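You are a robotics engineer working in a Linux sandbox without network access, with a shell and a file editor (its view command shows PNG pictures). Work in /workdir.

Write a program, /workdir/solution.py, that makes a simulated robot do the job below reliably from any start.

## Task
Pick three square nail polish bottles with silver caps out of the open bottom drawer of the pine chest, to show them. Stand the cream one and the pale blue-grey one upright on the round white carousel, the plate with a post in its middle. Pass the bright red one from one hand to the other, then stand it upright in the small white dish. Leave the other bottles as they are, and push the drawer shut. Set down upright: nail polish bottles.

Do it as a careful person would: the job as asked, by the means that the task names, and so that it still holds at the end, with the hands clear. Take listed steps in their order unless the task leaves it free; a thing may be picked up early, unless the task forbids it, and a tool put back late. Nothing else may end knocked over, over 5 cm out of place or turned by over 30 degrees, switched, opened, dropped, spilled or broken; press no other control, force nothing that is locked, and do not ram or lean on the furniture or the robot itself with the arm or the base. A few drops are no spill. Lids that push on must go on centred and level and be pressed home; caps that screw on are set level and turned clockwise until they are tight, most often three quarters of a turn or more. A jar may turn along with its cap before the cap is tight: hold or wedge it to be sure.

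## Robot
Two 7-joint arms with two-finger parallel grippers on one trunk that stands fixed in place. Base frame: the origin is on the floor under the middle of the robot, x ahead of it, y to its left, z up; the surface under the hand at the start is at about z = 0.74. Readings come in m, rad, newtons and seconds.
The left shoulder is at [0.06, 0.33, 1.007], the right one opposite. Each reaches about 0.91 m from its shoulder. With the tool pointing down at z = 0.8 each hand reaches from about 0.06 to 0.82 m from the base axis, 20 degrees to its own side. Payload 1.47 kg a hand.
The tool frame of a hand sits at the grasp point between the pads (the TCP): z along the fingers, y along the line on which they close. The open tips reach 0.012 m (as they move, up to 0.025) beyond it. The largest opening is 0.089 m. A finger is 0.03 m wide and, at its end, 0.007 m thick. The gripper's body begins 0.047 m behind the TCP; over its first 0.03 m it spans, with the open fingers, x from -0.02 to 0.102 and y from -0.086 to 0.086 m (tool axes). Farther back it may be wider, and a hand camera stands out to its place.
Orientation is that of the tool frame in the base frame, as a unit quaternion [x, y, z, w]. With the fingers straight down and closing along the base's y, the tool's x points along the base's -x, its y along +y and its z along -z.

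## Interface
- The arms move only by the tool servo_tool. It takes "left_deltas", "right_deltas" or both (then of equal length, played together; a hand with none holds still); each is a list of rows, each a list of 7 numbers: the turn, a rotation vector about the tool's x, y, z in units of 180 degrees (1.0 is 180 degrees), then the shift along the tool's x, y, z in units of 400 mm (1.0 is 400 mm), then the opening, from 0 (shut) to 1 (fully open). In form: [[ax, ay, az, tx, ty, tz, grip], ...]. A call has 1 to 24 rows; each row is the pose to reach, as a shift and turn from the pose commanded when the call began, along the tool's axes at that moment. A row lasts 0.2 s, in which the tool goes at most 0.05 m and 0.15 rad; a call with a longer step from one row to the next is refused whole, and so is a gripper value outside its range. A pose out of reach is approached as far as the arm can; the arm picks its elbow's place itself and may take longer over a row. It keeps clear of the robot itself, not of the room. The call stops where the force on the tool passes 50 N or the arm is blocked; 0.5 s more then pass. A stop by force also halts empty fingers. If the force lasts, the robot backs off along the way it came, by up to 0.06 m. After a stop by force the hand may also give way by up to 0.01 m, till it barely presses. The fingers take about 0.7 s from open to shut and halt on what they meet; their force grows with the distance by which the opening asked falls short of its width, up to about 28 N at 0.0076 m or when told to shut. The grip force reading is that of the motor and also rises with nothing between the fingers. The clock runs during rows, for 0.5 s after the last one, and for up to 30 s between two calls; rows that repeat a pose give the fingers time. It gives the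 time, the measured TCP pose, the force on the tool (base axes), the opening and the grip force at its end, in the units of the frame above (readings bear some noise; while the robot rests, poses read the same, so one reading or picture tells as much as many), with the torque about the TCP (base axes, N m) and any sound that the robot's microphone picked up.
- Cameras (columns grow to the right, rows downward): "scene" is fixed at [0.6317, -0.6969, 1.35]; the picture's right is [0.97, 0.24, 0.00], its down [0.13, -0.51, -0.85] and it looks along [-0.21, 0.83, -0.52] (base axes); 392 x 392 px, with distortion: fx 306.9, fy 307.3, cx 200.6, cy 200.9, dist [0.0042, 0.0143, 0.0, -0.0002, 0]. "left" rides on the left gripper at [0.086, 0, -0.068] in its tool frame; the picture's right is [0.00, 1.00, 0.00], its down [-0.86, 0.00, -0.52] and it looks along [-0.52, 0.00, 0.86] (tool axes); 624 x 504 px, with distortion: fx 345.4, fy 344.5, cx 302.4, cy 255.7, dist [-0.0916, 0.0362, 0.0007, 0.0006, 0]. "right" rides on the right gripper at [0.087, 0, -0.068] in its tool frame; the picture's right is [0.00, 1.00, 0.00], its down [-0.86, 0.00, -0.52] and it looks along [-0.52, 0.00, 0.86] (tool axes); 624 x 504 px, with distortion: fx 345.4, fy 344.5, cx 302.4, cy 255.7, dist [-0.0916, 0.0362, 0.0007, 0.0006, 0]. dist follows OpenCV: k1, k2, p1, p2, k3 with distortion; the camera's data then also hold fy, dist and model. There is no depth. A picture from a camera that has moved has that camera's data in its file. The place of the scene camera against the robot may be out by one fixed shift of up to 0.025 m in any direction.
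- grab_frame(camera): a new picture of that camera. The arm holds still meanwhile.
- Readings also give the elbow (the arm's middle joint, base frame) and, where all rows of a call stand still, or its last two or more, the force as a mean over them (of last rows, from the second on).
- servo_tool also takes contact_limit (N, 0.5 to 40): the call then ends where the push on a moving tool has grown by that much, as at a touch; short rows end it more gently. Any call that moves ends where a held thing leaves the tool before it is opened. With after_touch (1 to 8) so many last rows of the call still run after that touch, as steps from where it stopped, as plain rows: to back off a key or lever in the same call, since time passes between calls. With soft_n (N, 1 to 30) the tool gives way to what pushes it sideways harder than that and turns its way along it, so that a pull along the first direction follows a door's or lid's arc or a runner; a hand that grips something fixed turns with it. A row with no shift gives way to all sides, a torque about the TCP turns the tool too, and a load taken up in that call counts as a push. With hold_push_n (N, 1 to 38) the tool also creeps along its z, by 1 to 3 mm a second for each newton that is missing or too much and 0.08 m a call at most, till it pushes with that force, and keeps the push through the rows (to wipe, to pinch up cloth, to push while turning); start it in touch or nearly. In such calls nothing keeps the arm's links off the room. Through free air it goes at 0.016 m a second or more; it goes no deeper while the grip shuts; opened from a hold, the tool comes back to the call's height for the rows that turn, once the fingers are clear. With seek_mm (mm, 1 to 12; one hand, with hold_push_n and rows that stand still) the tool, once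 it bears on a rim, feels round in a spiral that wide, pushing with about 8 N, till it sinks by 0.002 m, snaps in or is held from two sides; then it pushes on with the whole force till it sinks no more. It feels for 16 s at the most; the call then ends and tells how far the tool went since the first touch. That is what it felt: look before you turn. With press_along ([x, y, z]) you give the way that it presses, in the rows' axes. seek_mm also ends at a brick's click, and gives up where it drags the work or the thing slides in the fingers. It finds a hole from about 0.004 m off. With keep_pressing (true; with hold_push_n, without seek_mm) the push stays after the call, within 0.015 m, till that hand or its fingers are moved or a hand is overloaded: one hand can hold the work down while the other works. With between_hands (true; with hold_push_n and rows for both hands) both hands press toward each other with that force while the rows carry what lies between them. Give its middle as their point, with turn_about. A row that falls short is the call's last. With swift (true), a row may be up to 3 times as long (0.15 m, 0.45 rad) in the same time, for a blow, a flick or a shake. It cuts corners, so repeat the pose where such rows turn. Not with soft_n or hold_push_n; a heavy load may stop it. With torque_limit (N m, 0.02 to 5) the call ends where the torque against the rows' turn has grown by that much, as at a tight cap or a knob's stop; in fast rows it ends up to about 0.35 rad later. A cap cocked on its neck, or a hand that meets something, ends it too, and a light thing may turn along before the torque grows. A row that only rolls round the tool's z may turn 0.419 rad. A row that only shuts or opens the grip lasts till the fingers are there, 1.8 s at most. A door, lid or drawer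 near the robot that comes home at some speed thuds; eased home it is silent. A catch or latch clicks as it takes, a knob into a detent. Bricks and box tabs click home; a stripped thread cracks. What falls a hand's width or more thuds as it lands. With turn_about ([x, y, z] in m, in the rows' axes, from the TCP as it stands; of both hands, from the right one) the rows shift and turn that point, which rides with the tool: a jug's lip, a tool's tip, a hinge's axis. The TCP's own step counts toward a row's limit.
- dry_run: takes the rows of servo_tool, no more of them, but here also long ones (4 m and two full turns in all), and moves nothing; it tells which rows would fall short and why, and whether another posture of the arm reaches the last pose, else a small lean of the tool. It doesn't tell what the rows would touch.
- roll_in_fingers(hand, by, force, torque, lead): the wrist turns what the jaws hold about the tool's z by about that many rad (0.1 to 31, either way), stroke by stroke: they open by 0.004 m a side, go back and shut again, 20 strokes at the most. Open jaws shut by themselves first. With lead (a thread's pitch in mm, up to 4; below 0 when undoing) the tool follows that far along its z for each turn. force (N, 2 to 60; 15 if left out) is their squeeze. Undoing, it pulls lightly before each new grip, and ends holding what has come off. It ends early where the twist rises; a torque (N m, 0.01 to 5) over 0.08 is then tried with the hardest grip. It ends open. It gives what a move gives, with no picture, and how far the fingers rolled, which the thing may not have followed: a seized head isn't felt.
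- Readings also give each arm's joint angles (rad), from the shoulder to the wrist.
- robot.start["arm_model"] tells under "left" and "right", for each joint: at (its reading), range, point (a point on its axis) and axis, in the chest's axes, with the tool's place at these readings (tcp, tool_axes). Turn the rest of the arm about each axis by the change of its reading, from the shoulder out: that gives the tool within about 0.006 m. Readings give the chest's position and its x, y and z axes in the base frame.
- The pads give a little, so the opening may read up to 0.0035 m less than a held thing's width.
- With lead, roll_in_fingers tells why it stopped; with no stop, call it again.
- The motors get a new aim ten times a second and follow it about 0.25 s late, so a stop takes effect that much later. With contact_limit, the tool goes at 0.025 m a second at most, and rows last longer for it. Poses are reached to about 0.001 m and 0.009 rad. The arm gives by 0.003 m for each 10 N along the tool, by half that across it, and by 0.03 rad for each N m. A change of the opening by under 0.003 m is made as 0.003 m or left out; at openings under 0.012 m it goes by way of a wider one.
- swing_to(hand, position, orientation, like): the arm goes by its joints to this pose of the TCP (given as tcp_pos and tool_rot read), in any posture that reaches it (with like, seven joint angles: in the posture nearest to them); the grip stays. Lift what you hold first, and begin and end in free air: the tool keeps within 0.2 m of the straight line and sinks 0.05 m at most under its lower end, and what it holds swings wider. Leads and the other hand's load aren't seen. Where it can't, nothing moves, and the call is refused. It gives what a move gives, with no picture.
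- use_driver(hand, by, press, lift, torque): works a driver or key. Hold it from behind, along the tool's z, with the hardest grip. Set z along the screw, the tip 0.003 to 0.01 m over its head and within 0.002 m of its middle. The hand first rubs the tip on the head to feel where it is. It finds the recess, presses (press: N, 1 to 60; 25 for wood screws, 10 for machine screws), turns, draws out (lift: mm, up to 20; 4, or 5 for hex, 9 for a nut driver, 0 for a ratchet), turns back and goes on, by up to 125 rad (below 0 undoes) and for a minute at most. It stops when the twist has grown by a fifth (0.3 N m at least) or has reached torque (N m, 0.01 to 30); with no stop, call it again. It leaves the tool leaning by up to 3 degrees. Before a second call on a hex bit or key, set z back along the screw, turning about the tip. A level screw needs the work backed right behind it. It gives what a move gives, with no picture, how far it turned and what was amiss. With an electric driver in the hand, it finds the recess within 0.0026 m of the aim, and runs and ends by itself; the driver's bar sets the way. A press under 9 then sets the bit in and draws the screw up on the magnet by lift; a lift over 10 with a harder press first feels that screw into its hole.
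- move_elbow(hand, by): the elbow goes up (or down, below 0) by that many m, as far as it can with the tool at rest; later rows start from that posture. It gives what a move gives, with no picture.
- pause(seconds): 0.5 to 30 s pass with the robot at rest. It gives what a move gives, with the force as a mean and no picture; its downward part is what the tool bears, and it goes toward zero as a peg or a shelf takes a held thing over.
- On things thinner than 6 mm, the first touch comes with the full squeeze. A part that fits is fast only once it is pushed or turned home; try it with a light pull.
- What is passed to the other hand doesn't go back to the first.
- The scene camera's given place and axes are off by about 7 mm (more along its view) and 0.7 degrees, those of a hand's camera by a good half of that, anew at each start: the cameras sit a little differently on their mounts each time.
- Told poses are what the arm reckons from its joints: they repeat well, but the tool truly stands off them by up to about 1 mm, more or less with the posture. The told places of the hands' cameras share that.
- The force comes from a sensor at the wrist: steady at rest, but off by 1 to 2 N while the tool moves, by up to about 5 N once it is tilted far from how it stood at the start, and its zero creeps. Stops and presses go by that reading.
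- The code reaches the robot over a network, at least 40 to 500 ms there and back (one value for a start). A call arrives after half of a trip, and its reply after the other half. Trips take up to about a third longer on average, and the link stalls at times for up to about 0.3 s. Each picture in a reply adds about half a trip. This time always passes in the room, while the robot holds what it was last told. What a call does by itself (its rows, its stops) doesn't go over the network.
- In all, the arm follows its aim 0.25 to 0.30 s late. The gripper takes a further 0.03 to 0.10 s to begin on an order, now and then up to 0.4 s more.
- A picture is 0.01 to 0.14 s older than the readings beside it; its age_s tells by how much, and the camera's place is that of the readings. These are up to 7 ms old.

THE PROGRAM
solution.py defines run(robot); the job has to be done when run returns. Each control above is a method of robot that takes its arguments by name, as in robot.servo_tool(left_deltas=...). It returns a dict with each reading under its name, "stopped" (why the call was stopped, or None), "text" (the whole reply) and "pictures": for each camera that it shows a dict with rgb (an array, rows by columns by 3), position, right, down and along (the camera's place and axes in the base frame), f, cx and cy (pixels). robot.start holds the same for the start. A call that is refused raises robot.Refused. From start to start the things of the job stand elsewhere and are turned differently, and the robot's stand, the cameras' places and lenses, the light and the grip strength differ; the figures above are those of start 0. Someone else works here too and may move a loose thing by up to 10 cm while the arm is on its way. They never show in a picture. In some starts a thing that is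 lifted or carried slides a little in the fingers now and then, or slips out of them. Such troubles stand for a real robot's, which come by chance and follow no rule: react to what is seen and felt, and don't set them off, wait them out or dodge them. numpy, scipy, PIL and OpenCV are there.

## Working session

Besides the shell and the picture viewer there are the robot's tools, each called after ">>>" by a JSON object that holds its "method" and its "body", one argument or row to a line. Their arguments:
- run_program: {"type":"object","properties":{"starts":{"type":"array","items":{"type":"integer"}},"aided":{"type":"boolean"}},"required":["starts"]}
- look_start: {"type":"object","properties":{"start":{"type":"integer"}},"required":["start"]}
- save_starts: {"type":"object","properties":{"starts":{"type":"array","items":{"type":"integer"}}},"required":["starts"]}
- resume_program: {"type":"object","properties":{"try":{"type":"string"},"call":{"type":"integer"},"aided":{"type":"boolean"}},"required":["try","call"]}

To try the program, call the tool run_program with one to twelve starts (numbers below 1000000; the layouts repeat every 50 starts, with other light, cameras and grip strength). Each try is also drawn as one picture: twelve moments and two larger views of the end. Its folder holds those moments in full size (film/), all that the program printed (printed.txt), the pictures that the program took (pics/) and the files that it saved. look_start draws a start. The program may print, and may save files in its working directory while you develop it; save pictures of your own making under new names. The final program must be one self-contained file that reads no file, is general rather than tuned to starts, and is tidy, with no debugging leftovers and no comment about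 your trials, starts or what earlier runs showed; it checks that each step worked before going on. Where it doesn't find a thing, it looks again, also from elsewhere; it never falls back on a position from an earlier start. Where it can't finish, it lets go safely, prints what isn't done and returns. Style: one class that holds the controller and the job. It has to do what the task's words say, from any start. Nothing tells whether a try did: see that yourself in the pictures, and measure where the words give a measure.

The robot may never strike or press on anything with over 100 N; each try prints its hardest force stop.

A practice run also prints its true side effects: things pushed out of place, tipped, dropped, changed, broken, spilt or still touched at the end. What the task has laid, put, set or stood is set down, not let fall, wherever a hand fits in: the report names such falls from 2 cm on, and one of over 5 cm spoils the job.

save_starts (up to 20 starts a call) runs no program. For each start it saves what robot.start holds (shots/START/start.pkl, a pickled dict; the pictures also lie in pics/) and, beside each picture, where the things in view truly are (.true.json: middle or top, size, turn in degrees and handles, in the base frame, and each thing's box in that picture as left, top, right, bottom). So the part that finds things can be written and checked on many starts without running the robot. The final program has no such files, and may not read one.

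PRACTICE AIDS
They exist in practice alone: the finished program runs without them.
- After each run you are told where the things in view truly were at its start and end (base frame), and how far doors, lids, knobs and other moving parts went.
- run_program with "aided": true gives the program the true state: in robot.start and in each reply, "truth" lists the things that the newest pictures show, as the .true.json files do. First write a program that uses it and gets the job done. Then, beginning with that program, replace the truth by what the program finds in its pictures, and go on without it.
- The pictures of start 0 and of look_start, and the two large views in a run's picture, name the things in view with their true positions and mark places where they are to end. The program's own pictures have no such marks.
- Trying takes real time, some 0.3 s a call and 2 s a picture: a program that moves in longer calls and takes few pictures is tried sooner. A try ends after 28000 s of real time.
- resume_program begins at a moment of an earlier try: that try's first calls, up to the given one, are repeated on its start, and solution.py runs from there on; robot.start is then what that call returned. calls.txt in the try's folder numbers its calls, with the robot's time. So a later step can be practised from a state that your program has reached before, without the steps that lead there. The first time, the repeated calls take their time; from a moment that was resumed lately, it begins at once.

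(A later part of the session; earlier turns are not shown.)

View /tmp/s28.png

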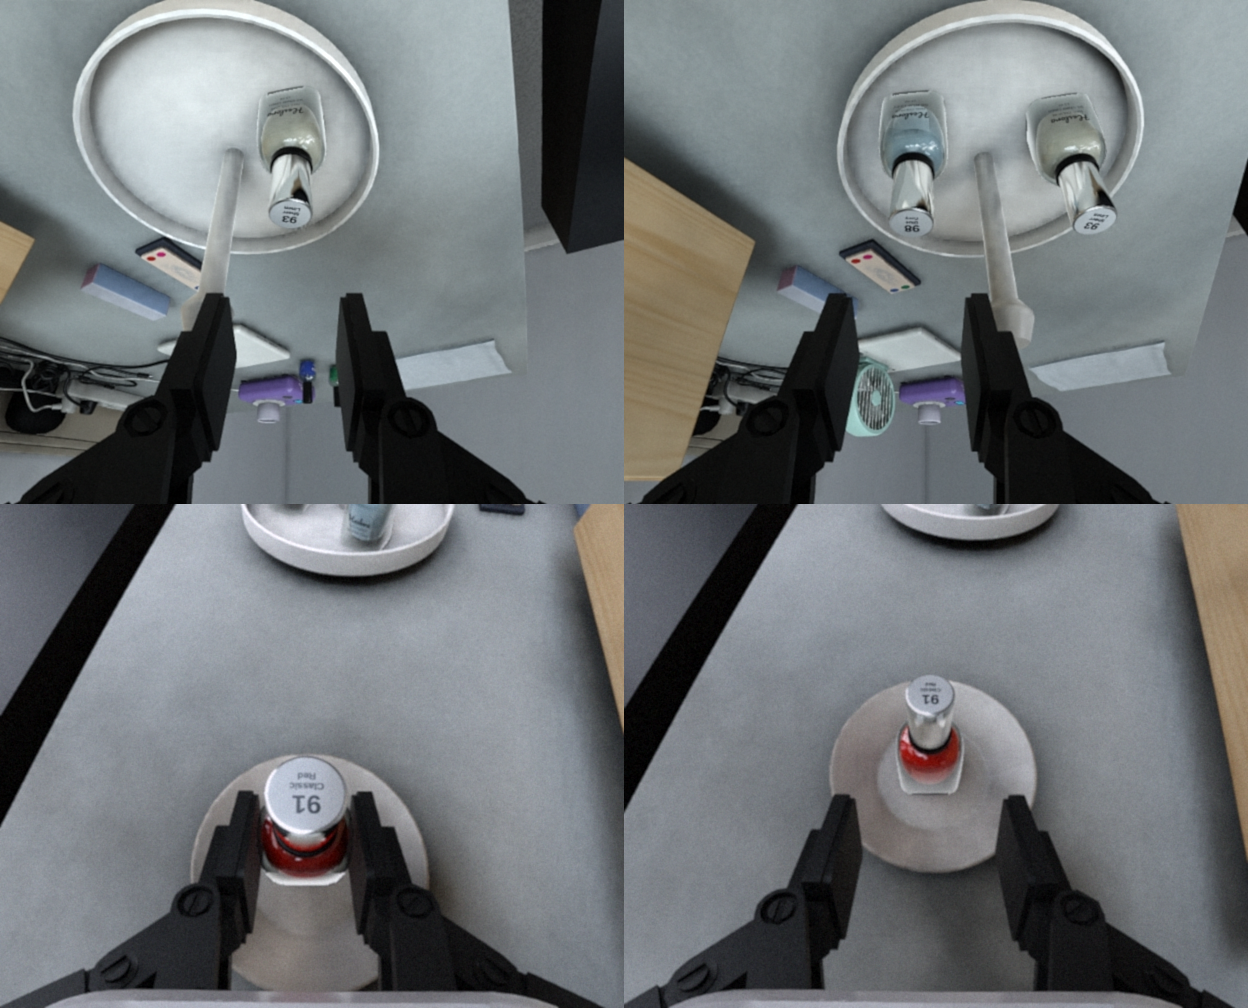

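>>> {"method": "run_program", "body": {
  "starts": [30,31,32,33,34,35,36,37,38,39]
}}

```text
start 30: the program ran to its end; ended at 204 s after 122 calls; force stops 0; side effects: none; picture: runs/017_start30/film.png
truly, at the start (base frame, m): nail polish bottle middle [0.716, 0.124, 0.827], turned -78.0 degrees; polish carousel top [0.36, 0.2, 0.758], turned -90.0 degrees; nail polish bottle middle [0.752, 0.116, 0.828], turned -84.0 degrees; nail polish bottle middle [0.739, 0.075, 0.828], turned -90.0 degrees; trinket dish middle [0.385, -0.193, 0.752], turned 166.0 degrees; bottom drawer middle [0.693, 0.002, 0.831], slid to 0.253 (shut 0.0, open 0.27); brush cap middle [0.567, -0.029, 0.84], turned -94.0 degrees; brush cap middle [0.57, 0.015, 0.84], turned -94.0 degrees; brush cap middle [0.595, -0.112, 0.836], turned -60.0 degrees; brush cap middle [0.595, -0.021, 0.84], turned -94.0 degrees; brush cap middle [0.596, 0.007, 0.84], turned -94.0 degrees; brush cap middle [0.573, 0.061, 0.84], turned -94.0 degrees; nail polish bottle middle [0.567, -0.029, 0.826], turned -94.0 degrees; brush cap middle [0.598, 0.035, 0.84], turned -94.0 degrees; brush cap middle [0.575, 0.094, 0.84], turned -94.0 degrees; brush cap middle [0.631, -0.069, 0.833], turned -120.0 degrees
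truly, at the end (base frame, m): nail polish bottle middle [0.31, 0.189, 0.784], turned -18.0 degrees; nail polish bottle middle [0.376, 0.153, 0.785], turned -24.0 degrees; nail polish bottle middle [0.387, -0.193, 0.774], turned 170.0 degrees; trinket dish middle [0.385, -0.193, 0.752], turned 166.0 degrees; bottom drawer middle [0.946, 0.002, 0.831], slid to 0.0 (shut 0.0, open 0.27); brush cap middle [0.31, 0.189, 0.8], turned -18.0 degrees; brush cap middle [0.387, -0.193, 0.791], turned 170.0 degrees; brush cap middle [0.376, 0.153, 0.801], turned -24.0 degrees; carousel plate middle [0.36, 0.2, 0.767], turned to 0.6 degrees (shut 0.0, open 360.0); practice nail middle [0.51, -0.25, 0.753], turned -90.0 degrees; swatch plate middle [0.5, 0.29, 0.745], turned -90.0 degrees; practice nail middle [0.51, -0.31, 0.753], turned -90.0 degrees; practice nail middle [0.51, -0.37, 0.753], turned -90.0 degrees; brush cap middle [0.62, -0.245, 0.78], turned -90.0 degrees; buffing block middle [0.58, 0.29, 0.752], turned -86.0 degrees; top coat bottle middle [0.62, -0.245, 0.765], turned -90.0 degrees
truly, parts that move: bottom drawer slides from 0 (shut) to 270 (open) mm: 253 at the start, -0 to 253 on the way, 0 at the end; carousel plate turns from 0 (shut) to 360 (open) degrees: -0 at the start, -0 to 0.7 on the way, 0.6 at the end

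start 31: the program ran to its end; ended at 217 s after 121 calls; force stops 0; side effects: none; picture: runs/017_start31/film.png
truly, at the start (base frame, m): nail polish bottle middle [0.716, 0.125, 0.827], turned -78.0 degrees; polish carousel top [0.36, 0.2, 0.758], turned -90.0 degrees; nail polish bottle middle [0.752, 0.117, 0.828], turned -84.0 degrees; nail polish bottle middle [0.739, 0.075, 0.828], turned -90.0 degrees; trinket dish middle [0.285, -0.214, 0.752], turned -117.0 degrees; bottom drawer middle [0.693, 0.003, 0.831], slid to 0.253 (shut 0.0, open 0.27); carousel plate middle [0.36, 0.2, 0.767], turned to -0.0 degrees (shut 0.0, open 360.0); brush cap middle [0.567, -0.029, 0.84], turned -94.0 degrees; brush cap middle [0.575, 0.095, 0.84], turned -94.0 degrees; brush cap middle [0.602, 0.125, 0.84], turned -94.0 degrees; brush cap middle [0.595, -0.112, 0.836], turned -60.0 degrees; brush cap middle [0.57, 0.015, 0.84], turned -94.0 degrees; brush cap middle [0.595, -0.021, 0.84], turned -94.0 degrees; swatch plate middle [0.5, 0.29, 0.745], turned -90.0 degrees; brush cap middle [0.573, 0.061, 0.84], turned -94.0 degrees; nail polish bottle middle [0.567, -0.029, 0.826], turned -94.0 degrees
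truly, at the end (base frame, m): nail polish bottle middle [0.311, 0.194, 0.784], turned -18.0 degrees; polish carousel top [0.36, 0.2, 0.758], turned -89.0 degrees; nail polish bottle middle [0.376, 0.156, 0.785], turned -24.0 degrees; nail polish bottle middle [0.285, -0.213, 0.774], turned -180.0 degrees; trinket dish middle [0.285, -0.214, 0.752], turned -117.0 degrees; bottom drawer middle [0.946, 0.003, 0.831], slid to -0.0 (shut 0.0, open 0.27); brush cap middle [0.311, 0.194, 0.8], turned -18.0 degrees; brush cap middle [0.376, 0.156, 0.801], turned -24.0 degrees; brush cap middle [0.285, -0.213, 0.791], turned -180.0 degrees; carousel plate middle [0.36, 0.2, 0.767], turned to 1.3 degrees (shut 0.0, open 360.0); swatch plate middle [0.5, 0.29, 0.745], turned -90.0 degrees; practice nail middle [0.51, -0.25, 0.753], turned -90.0 degrees; practice nail middle [0.51, -0.31, 0.753], turned -90.0 degrees; practice nail middle [0.51, -0.37, 0.753], turned -90.0 degrees; brush cap middle [0.62, -0.245, 0.78], turned -90.0 degrees; buffing block middle [0.58, 0.29, 0.752], turned -86.0 degrees
truly, parts that move: bottom drawer slides from 0 (shut) to 270 (open) mm: 253 at the start, -0 to 253 on the way, -0 at the end; carousel plate turns from 0 (shut) to 360 (open) degrees: -0 at the start, -0 to 1.3 on the way, 1.3 at the end

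start 32: the program ran to its end; ended at 198 s after 121 calls; force stops 0; side effects: none; picture: runs/017_start32/film.png
truly, at the start (base frame, m): nail polish bottle middle [0.716, 0.224, 0.827], turned -78.0 degrees; polish carousel top [0.36, 0.3, 0.758], turned -90.0 degrees; nail polish bottle middle [0.752, 0.216, 0.828], turned -84.0 degrees; nail polish bottle middle [0.739, 0.175, 0.828], turned -90.0 degrees; trinket dish middle [0.325, -0.184, 0.752], turned -55.0 degrees; bottom drawer middle [0.693, 0.102, 0.831], slid to 0.253 (shut 0.0, open 0.27); brush cap middle [0.575, 0.194, 0.84], turned -94.0 degrees; brush cap middle [0.573, 0.161, 0.84], turned -94.0 degrees; carousel plate middle [0.36, 0.3, 0.767], turned to -0.0 degrees (shut 0.0, open 360.0); brush cap middle [0.57, 0.115, 0.84], turned -94.0 degrees; brush cap middle [0.602, 0.225, 0.84], turned -94.0 degrees; brush cap middle [0.567, 0.071, 0.84], turned -94.0 degrees; brush cap middle [0.598, 0.135, 0.84], turned -94.0 degrees; nail polish bottle middle [0.573, 0.161, 0.827], turned -94.0 degrees; brush cap middle [0.596, 0.107, 0.84], turned -94.0 degrees; nail polish bottle middle [0.57, 0.115, 0.826], turned -94.0 degrees
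truly, at the end (base frame, m): nail polish bottle middle [0.312, 0.289, 0.784], turned -18.0 degrees; nail polish bottle middle [0.378, 0.253, 0.785], turned -24.0 degrees; nail polish bottle middle [0.325, -0.184, 0.774], turned -180.0 degrees; trinket dish middle [0.325, -0.184, 0.752], turned -55.0 degrees; bottom drawer middle [0.946, 0.102, 0.831], slid to -0.0 (shut 0.0, open 0.27); brush cap middle [0.378, 0.253, 0.801], turned -24.0 degrees; brush cap middle [0.312, 0.289, 0.8], turned -18.0 degrees; brush cap middle [0.325, -0.184, 0.791], turned -180.0 degrees; carousel plate middle [0.36, 0.3, 0.767], turned to 1.4 degrees (shut 0.0, open 360.0); practice nail middle [0.51, -0.27, 0.753], turned -90.0 degrees; practice nail middle [0.51, -0.21, 0.753], turned -90.0 degrees; practice nail middle [0.51, -0.15, 0.753], turned -90.0 degrees; swatch plate middle [0.5, 0.39, 0.745], turned -90.0 degrees; foam pad middle [0.51, -0.4, 0.75]; brush cap middle [0.62, -0.145, 0.78], turned -90.0 degrees; remover pump head middle [0.51, -0.547, 0.842], slid to -0.0 (shut 0.0, open 0.012)
truly, parts that move: bottom drawer slides from 0 (shut) to 270 (open) mm: 253 at the start, -0 to 253 on the way, -0 at the end; carousel plate turns from 0 (shut) to 360 (open) degrees: -0 at the start, -0 to 1.5 on the way, 1.4 at the end; remover pump head slides from 0 (shut) to 12 (open) mm: -0 at the start, -0 to -0 on the way, -0 at the end

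start 33: the program ran to its end; ended at 197 s after 122 calls; force stops 0; side effects: none; picture: runs/017_start33/film.png
truly, at the start (base frame, m): nail polish bottle middle [0.766, 0.124, 0.827], turned -78.0 degrees; polish carousel top [0.41, 0.2, 0.758], turned -90.0 degrees; nail polish bottle middle [0.802, 0.116, 0.828], turned -84.0 degrees; nail polish bottle middle [0.789, 0.075, 0.828], turned -90.0 degrees; trinket dish middle [0.417, 0.036, 0.752], turned 157.0 degrees; bottom drawer middle [0.743, 0.002, 0.831], slid to 0.253 (shut 0.0, open 0.27); brush cap middle [0.617, -0.029, 0.84], turned -94.0 degrees; brush cap middle [0.62, 0.015, 0.84], turned -94.0 degrees; brush cap middle [0.645, -0.112, 0.836], turned -60.0 degrees; brush cap middle [0.645, -0.021, 0.84], turned -94.0 degrees; nail polish bottle middle [0.617, -0.029, 0.826], turned -94.0 degrees; brush cap middle [0.623, 0.061, 0.84], turned -94.0 degrees; brush cap middle [0.646, 0.007, 0.84], turned -94.0 degrees; nail polish bottle middle [0.62, 0.015, 0.826], turned -94.0 degrees; brush cap middle [0.648, 0.035, 0.84], turned -94.0 degrees; carousel plate middle [0.41, 0.2, 0.767], turned to -0.0 degrees (shut 0.0, open 360.0)
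truly, at the end (base frame, m): nail polish bottle middle [0.36, 0.192, 0.784], turned -18.0 degrees; polish carousel top [0.41, 0.2, 0.758], turned -89.0 degrees; nail polish bottle middle [0.426, 0.156, 0.785], turned -24.0 degrees; nail polish bottle middle [0.417, 0.038, 0.774], turned -160.0 degrees; trinket dish middle [0.417, 0.036, 0.752], turned 157.0 degrees; bottom drawer middle [0.996, 0.002, 0.831], slid to 0.0 (shut 0.0, open 0.27); brush cap middle [0.36, 0.192, 0.8], turned -18.0 degrees; brush cap middle [0.426, 0.156, 0.801], turned -24.0 degrees; carousel plate middle [0.41, 0.2, 0.767], turned to 0.9 degrees (shut 0.0, open 360.0); brush cap middle [0.417, 0.038, 0.791], turned -160.0 degrees; swatch plate middle [0.55, 0.29, 0.745], turned -90.0 degrees; practice nail middle [0.56, -0.25, 0.753], turned -90.0 degrees; practice nail middle [0.56, -0.31, 0.753], turned -90.0 degrees; practice nail middle [0.56, -0.37, 0.753], turned -90.0 degrees; brush cap middle [0.67, -0.245, 0.78], turned -90.0 degrees; buffing block middle [0.63, 0.29, 0.752], turned -86.0 degrees
truly, parts that move: bottom drawer slides from 0 (shut) to 270 (open) mm: 253 at the start, -0 to 253 on the way, 0 at the end; carousel plate turns from 0 (shut) to 360 (open) degrees: -0 at the start, -0 to 0.9 on the way, 0.9 at the end

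start 34: the program ran to its end; ended at 216 s after 121 calls; force stops 0; side effects: none; picture: runs/017_start34/film.png
truly, at the start (base frame, m): nail polish bottle middle [0.716, 0.124, 0.827], turned -78.0 degrees; polish carousel top [0.36, 0.2, 0.758], turned -90.0 degrees; nail polish bottle middle [0.752, 0.116, 0.828], turned -84.0 degrees; nail polish bottle middle [0.739, 0.075, 0.828], turned -90.0 degrees; trinket dish middle [0.453, -0.092, 0.752], turned 67.0 degrees; bottom drawer middle [0.693, 0.002, 0.831], slid to 0.253 (shut 0.0, open 0.27); brush cap middle [0.595, -0.112, 0.836], turned -60.0 degrees; brush cap middle [0.567, -0.029, 0.84], turned -94.0 degrees; brush cap middle [0.595, -0.021, 0.84], turned -94.0 degrees; brush cap middle [0.57, 0.015, 0.84], turned -94.0 degrees; nail polish bottle middle [0.567, -0.029, 0.826], turned -94.0 degrees; brush cap middle [0.596, 0.007, 0.84], turned -94.0 degrees; brush cap middle [0.631, -0.069, 0.833], turned -120.0 degrees; brush cap middle [0.639, -0.044, 0.833], turned -50.0 degrees; nail polish bottle middle [0.595, -0.021, 0.826], turned -94.0 degrees; brush cap middle [0.642, -0.016, 0.843], turned -98.0 degrees
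truly, at the end (base frame, m): nail polish bottle middle [0.312, 0.194, 0.784], turned -18.0 degrees; nail polish bottle middle [0.377, 0.156, 0.785], turned -24.0 degrees; nail polish bottle middle [0.449, -0.09, 0.774], turned 160.0 degrees; trinket dish middle [0.453, -0.092, 0.752], turned 67.0 degrees; bottom drawer middle [0.946, 0.002, 0.831], slid to -0.0 (shut 0.0, open 0.27); brush cap middle [0.312, 0.194, 0.8], turned -18.0 degrees; brush cap middle [0.377, 0.156, 0.801], turned -24.0 degrees; carousel plate middle [0.36, 0.2, 0.767], turned to 0.9 degrees (shut 0.0, open 360.0); brush cap middle [0.449, -0.09, 0.791], turned 160.0 degrees; swatch plate middle [0.5, 0.29, 0.745], turned -90.0 degrees; practice nail middle [0.51, -0.25, 0.753], turned -90.0 degrees; practice nail middle [0.51, -0.31, 0.753], turned -90.0 degrees; practice nail middle [0.51, -0.37, 0.753], turned -90.0 degrees; brush cap middle [0.62, -0.245, 0.78], turned -90.0 degrees; buffing block middle [0.58, 0.29, 0.752], turned -86.0 degrees; top coat bottle middle [0.62, -0.245, 0.765], turned -90.0 degrees
truly, parts that move: bottom drawer slides from 0 (shut) to 270 (open) mm: 253 at the start, -0 to 253 on the way, -0 at the end; carousel plate turns from 0 (shut) to 360 (open) degrees: -0 at the start, -0 to 0.9 on the way, 0.9 at the end

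start 35: the program ran to its end; ended at 213 s after 121 calls; force stops 0; side effects: none; picture: runs/017_start35/film.png
truly, at the start (base frame, m): nail polish bottle middle [0.716, 0.124, 0.827], turned -78.0 degrees; polish carousel top [0.36, 0.2, 0.758], turned -90.0 degrees; nail polish bottle middle [0.752, 0.116, 0.828], turned -84.0 degrees; nail polish bottle middle [0.739, 0.075, 0.828], turned -90.0 degrees; trinket dish middle [0.37, -0.017, 0.752], turned -96.0 degrees; bottom drawer middle [0.693, 0.002, 0.831], slid to 0.253 (shut 0.0, open 0.27); carousel plate middle [0.36, 0.2, 0.767], turned to -0.0 degrees (shut 0.0, open 360.0); brush cap middle [0.575, 0.094, 0.84], turned -94.0 degrees; brush cap middle [0.602, 0.125, 0.84], turned -94.0 degrees; brush cap middle [0.573, 0.061, 0.84], turned -94.0 degrees; brush cap middle [0.567, -0.029, 0.84], turned -94.0 degrees; nail polish bottle middle [0.575, 0.094, 0.827], turned -94.0 degrees; nail polish bottle middle [0.602, 0.125, 0.827], turned -94.0 degrees; brush cap middle [0.595, -0.112, 0.836], turned -60.0 degrees; swatch plate middle [0.5, 0.29, 0.745], turned -90.0 degrees; brush cap middle [0.57, 0.015, 0.84], turned -94.0 degrees
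truly, at the end (base frame, m): nail polish bottle middle [0.311, 0.192, 0.784], turned -18.0 degrees; polish carousel top [0.36, 0.2, 0.758], turned -89.0 degrees; nail polish bottle middle [0.377, 0.155, 0.785], turned -24.0 degrees; nail polish bottle middle [0.37, -0.016, 0.774], turned -160.0 degrees; trinket dish middle [0.37, -0.017, 0.752], turned -96.0 degrees; bottom drawer middle [0.946, 0.002, 0.831], slid to 0.0 (shut 0.0, open 0.27); brush cap middle [0.311, 0.192, 0.8], turned -18.0 degrees; brush cap middle [0.377, 0.155, 0.801], turned -24.0 degrees; carousel plate middle [0.36, 0.2, 0.767], turned to 0.7 degrees (shut 0.0, open 360.0); brush cap middle [0.37, -0.016, 0.791], turned -160.0 degrees; swatch plate middle [0.5, 0.29, 0.745], turned -90.0 degrees; practice nail middle [0.51, -0.25, 0.753], turned -90.0 degrees; practice nail middle [0.51, -0.31, 0.753], turned -90.0 degrees; practice nail middle [0.51, -0.37, 0.753], turned -90.0 degrees; brush cap middle [0.62, -0.245, 0.78], turned -90.0 degrees; buffing block middle [0.58, 0.29, 0.752], turned -86.0 degrees
truly, parts that move: bottom drawer slides from 0 (shut) to 270 (open) mm: 253 at the start, -0 to 253 on the way, 0 at the end; carousel plate turns from 0 (shut) to 360 (open) degrees: -0 at the start, -0 to 0.7 on the way, 0.7 at the end

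start 36: the program ran to its end; ended at 204 s after 121 calls; force stops 0; side effects: none; picture: runs/017_start36/film.png
truly, at the start (base frame, m): nail polish bottle middle [0.716, 0.074, 0.827], turned -78.0 degrees; polish carousel top [0.36, 0.15, 0.758], turned -90.0 degrees; nail polish bottle middle [0.752, 0.066, 0.828], turned -84.0 degrees; nail polish bottle middle [0.739, 0.025, 0.828], turned -90.0 degrees; trinket dish middle [0.307, -0.208, 0.752], turned 14.0 degrees; bottom drawer middle [0.693, -0.048, 0.831], slid to 0.253 (shut 0.0, open 0.27); brush cap middle [0.575, 0.044, 0.84], turned -94.0 degrees; brush cap middle [0.602, 0.075, 0.84], turned -94.0 degrees; brush cap middle [0.573, 0.011, 0.84], turned -94.0 degrees; nail polish bottle middle [0.575, 0.044, 0.827], turned -94.0 degrees; carousel plate middle [0.36, 0.15, 0.767], turned to -0.0 degrees (shut 0.0, open 360.0); nail polish bottle middle [0.602, 0.075, 0.827], turned -94.0 degrees; brush cap middle [0.57, -0.035, 0.84], turned -94.0 degrees; nail polish bottle middle [0.573, 0.011, 0.827], turned -94.0 degrees; brush cap middle [0.598, -0.015, 0.84], turned -94.0 degrees; brush cap middle [0.567, -0.079, 0.84], turned -94.0 degrees
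truly, at the end (base frame, m): nail polish bottle middle [0.315, 0.142, 0.784], turned -17.0 degrees; polish carousel top [0.36, 0.15, 0.758], turned -89.0 degrees; nail polish bottle middle [0.381, 0.105, 0.785], turned -24.0 degrees; nail polish bottle middle [0.306, -0.206, 0.774], turned -180.0 degrees; trinket dish middle [0.307, -0.208, 0.752], turned 14.0 degrees; bottom drawer middle [0.946, -0.048, 0.831], slid to 0.0 (shut 0.0, open 0.27); brush cap middle [0.306, -0.206, 0.791], turned -180.0 degrees; brush cap middle [0.315, 0.142, 0.8], turned -17.0 degrees; brush cap middle [0.381, 0.105, 0.801], turned -24.0 degrees; carousel plate middle [0.36, 0.15, 0.767], turned to 1.1 degrees (shut 0.0, open 360.0); swatch plate middle [0.5, 0.24, 0.745], turned -90.0 degrees; practice nail middle [0.51, -0.3, 0.753], turned -90.0 degrees; practice nail middle [0.51, -0.36, 0.753], turned -90.0 degrees; brush cap middle [0.62, -0.295, 0.78], turned -90.0 degrees; buffing block middle [0.58, 0.24, 0.752], turned -86.0 degrees; practice nail middle [0.51, -0.42, 0.753], turned -90.0 degrees
truly, parts that move: bottom drawer slides from 0 (shut) to 270 (open) mm: 253 at the start, -0 to 253 on the way, 0 at the end; carousel plate turns from 0 (shut) to 360 (open) degrees: -0 at the start, -0 to 1.1 on the way, 1.1 at the end

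start 37: the program ran to its end; ended at 196 s after 122 calls; force stops 0; side effects: none; picture: runs/017_start37/film.png
truly, at the start (base frame, m): nail polish bottle middle [0.716, 0.074, 0.827], turned -78.0 degrees; polish carousel top [0.36, 0.15, 0.758], turned -90.0 degrees; nail polish bottle middle [0.752, 0.066, 0.828], turned -84.0 degrees; nail polish bottle middle [0.739, 0.025, 0.828], turned -90.0 degrees; trinket dish middle [0.315, -0.304, 0.752], turned -172.0 degrees; bottom drawer middle [0.693, -0.048, 0.831], slid to 0.253 (shut 0.0, open 0.27); carousel plate middle [0.36, 0.15, 0.767], turned to -0.0 degrees (shut 0.0, open 360.0); brush cap middle [0.575, 0.044, 0.84], turned -94.0 degrees; brush cap middle [0.602, 0.075, 0.84], turned -94.0 degrees; brush cap middle [0.573, 0.011, 0.84], turned -94.0 degrees; nail polish bottle middle [0.575, 0.044, 0.827], turned -94.0 degrees; brush cap middle [0.567, -0.079, 0.84], turned -94.0 degrees; brush cap middle [0.57, -0.035, 0.84], turned -94.0 degrees; nail polish bottle middle [0.602, 0.075, 0.827], turned -94.0 degrees; nail polish bottle middle [0.573, 0.011, 0.827], turned -94.0 degrees; brush cap middle [0.598, -0.015, 0.84], turned -94.0 degrees
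truly, at the end (base frame, m): nail polish bottle middle [0.31, 0.142, 0.784], turned -18.0 degrees; polish carousel top [0.36, 0.15, 0.758], turned -89.0 degrees; nail polish bottle middle [0.377, 0.105, 0.785], turned -24.0 degrees; nail polish bottle middle [0.316, -0.3, 0.774], turned 160.0 degrees; trinket dish middle [0.315, -0.304, 0.752], turned -172.0 degrees; bottom drawer middle [0.946, -0.048, 0.831], slid to 0.0 (shut 0.0, open 0.27); brush cap middle [0.316, -0.3, 0.791], turned 160.0 degrees; brush cap middle [0.31, 0.142, 0.8], turned -18.0 degrees; brush cap middle [0.377, 0.105, 0.801], turned -24.0 degrees; carousel plate middle [0.36, 0.15, 0.767], turned to 0.8 degrees (shut 0.0, open 360.0); swatch plate middle [0.5, 0.24, 0.745], turned -90.0 degrees; practice nail middle [0.51, -0.3, 0.753], turned -90.0 degrees; practice nail middle [0.51, -0.36, 0.753], turned -90.0 degrees; brush cap middle [0.62, -0.295, 0.78], turned -90.0 degrees; buffing block middle [0.58, 0.24, 0.752], turned -86.0 degrees; practice nail middle [0.51, -0.42, 0.753], turned -90.0 degrees
truly, parts that move: bottom drawer slides from 0 (shut) to 270 (open) mm: 253 at the start, -0 to 253 on the way, 0 at the end; carousel plate turns from 0 (shut) to 360 (open) degrees: -0 at the start, -0 to 0.8 on the way, 0.8 at the end

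start 38: the program ran to its end; ended at 205 s after 123 calls; force stops 0; side effects: none; picture: runs/017_start38/film.png
truly, at the start (base frame, m): nail polish bottle middle [0.716, 0.074, 0.827], turned -78.0 degrees; polish carousel top [0.36, 0.15, 0.758], turned -90.0 degrees; nail polish bottle middle [0.752, 0.066, 0.828], turned -84.0 degrees; nail polish bottle middle [0.739, 0.025, 0.828], turned -90.0 degrees; trinket dish middle [0.37, -0.441, 0.752], turned 23.0 degrees; bottom drawer middle [0.693, -0.048, 0.831], slid to 0.253 (shut 0.0, open 0.27); brush cap middle [0.595, -0.162, 0.836], turned -60.0 degrees; brush cap middle [0.567, -0.079, 0.84], turned -94.0 degrees; nail polish bottle middle [0.595, -0.162, 0.823], turned -60.0 degrees; brush cap middle [0.595, -0.071, 0.84], turned -94.0 degrees; brush cap middle [0.57, -0.035, 0.84], turned -94.0 degrees; nail polish bottle middle [0.567, -0.079, 0.826], turned -94.0 degrees; brush cap middle [0.631, -0.119, 0.833], turned -120.0 degrees; brush cap middle [0.596, -0.043, 0.84], turned -94.0 degrees; carousel plate middle [0.36, 0.15, 0.767], turned to -0.0 degrees (shut 0.0, open 360.0); practice nail middle [0.51, -0.3, 0.753], turned -90.0 degrees
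truly, at the end (base frame, m): nail polish bottle middle [0.312, 0.141, 0.784], turned -18.0 degrees; polish carousel top [0.36, 0.15, 0.758], turned -89.0 degrees; nail polish bottle middle [0.377, 0.103, 0.785], turned -24.0 degrees; nail polish bottle middle [0.368, -0.44, 0.774], turned 130.0 degrees; trinket dish middle [0.37, -0.441, 0.752], turned 23.0 degrees; bottom drawer middle [0.946, -0.048, 0.831], slid to 0.0 (shut 0.0, open 0.27); brush cap middle [0.312, 0.141, 0.8], turned -18.0 degrees; brush cap middle [0.377, 0.103, 0.801], turned -24.0 degrees; carousel plate middle [0.36, 0.15, 0.767], turned to 1.2 degrees (shut 0.0, open 360.0); brush cap middle [0.368, -0.44, 0.791], turned 130.0 degrees; swatch plate middle [0.5, 0.24, 0.745], turned -90.0 degrees; practice nail middle [0.51, -0.3, 0.753], turned -90.0 degrees; practice nail middle [0.51, -0.36, 0.753], turned -90.0 degrees; brush cap middle [0.62, -0.295, 0.78], turned -90.0 degrees; buffing block middle [0.58, 0.24, 0.752], turned -86.0 degrees; practice nail middle [0.51, -0.42, 0.753], turned -90.0 degrees
truly, parts that move: bottom drawer slides from 0 (shut) to 270 (open) mm: 253 at the start, -0 to 253 on the way, 0 at the end; carousel plate turns from 0 (shut) to 360 (open) degrees: -0 at the start, -0 to 1.2 on the way, 1.2 at the end; remover pump head slides from 0 (shut) to 12 (open) mm: -0 at the start, -0 to -0 on the way, -0 at the end

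start 39: the program ran to its end; ended at 197 s after 122 calls; force stops 0; side effects: none; picture: runs/017_start39/film.png
truly, at the start (base frame, m): nail polish bottle middle [0.716, 0.074, 0.827], turned -78.0 degrees; polish carousel top [0.36, 0.15, 0.758], turned -90.0 degrees; nail polish bottle middle [0.752, 0.066, 0.828], turned -84.0 degrees; nail polish bottle middle [0.739, 0.025, 0.828], turned -90.0 degrees; trinket dish middle [0.402, -0.234, 0.752], turned -59.0 degrees; bottom drawer middle [0.693, -0.048, 0.831], slid to 0.253 (shut 0.0, open 0.27); brush cap middle [0.567, -0.079, 0.84], turned -94.0 degrees; brush cap middle [0.595, -0.162, 0.836], turned -60.0 degrees; brush cap middle [0.595, -0.071, 0.84], turned -94.0 degrees; brush cap middle [0.57, -0.035, 0.84], turned -94.0 degrees; nail polish bottle middle [0.567, -0.079, 0.826], turned -94.0 degrees; brush cap middle [0.596, -0.043, 0.84], turned -94.0 degrees; brush cap middle [0.631, -0.119, 0.833], turned -120.0 degrees; nail polish bottle middle [0.595, -0.071, 0.826], turned -94.0 degrees; brush cap middle [0.598, -0.015, 0.84], turned -94.0 degrees; nail polish bottle middle [0.57, -0.035, 0.826], turned -94.0 degrees
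truly, at the end (base frame, m): nail polish bottle middle [0.311, 0.147, 0.784], turned -17.0 degrees; polish carousel top [0.36, 0.15, 0.758], turned -89.0 degrees; nail polish bottle middle [0.376, 0.108, 0.785], turned -23.0 degrees; nail polish bottle middle [0.399, -0.237, 0.774], turned 170.0 degrees; trinket dish middle [0.402, -0.234, 0.752], turned -59.0 degrees; bottom drawer middle [0.946, -0.048, 0.831], slid to -0.0 (shut 0.0, open 0.27); brush cap middle [0.399, -0.237, 0.791], turned 170.0 degrees; brush cap middle [0.311, 0.147, 0.8], turned -17.0 degrees; brush cap middle [0.376, 0.108, 0.801], turned -23.0 degrees; carousel plate middle [0.36, 0.15, 0.767], turned to 1.2 degrees (shut 0.0, open 360.0); swatch plate middle [0.5, 0.24, 0.745], turned -90.0 degrees; practice nail middle [0.51, -0.3, 0.753], turned -90.0 degrees; practice nail middle [0.51, -0.36, 0.753], turned -90.0 degrees; brush cap middle [0.62, -0.295, 0.78], turned -90.0 degrees; buffing block middle [0.58, 0.24, 0.752], turned -86.0 degrees; practice nail middle [0.51, -0.42, 0.753], turned -90.0 degrees
truly, parts that move: bottom drawer slides from 0 (shut) to 270 (open) mm: 253 at the start, -0 to 253 on the way, -0 at the end; carousel plate turns from 0 (shut) to 360 (open) degrees: -0 at the start, -0 to 1.2 on the way, 1.2 at the end
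```

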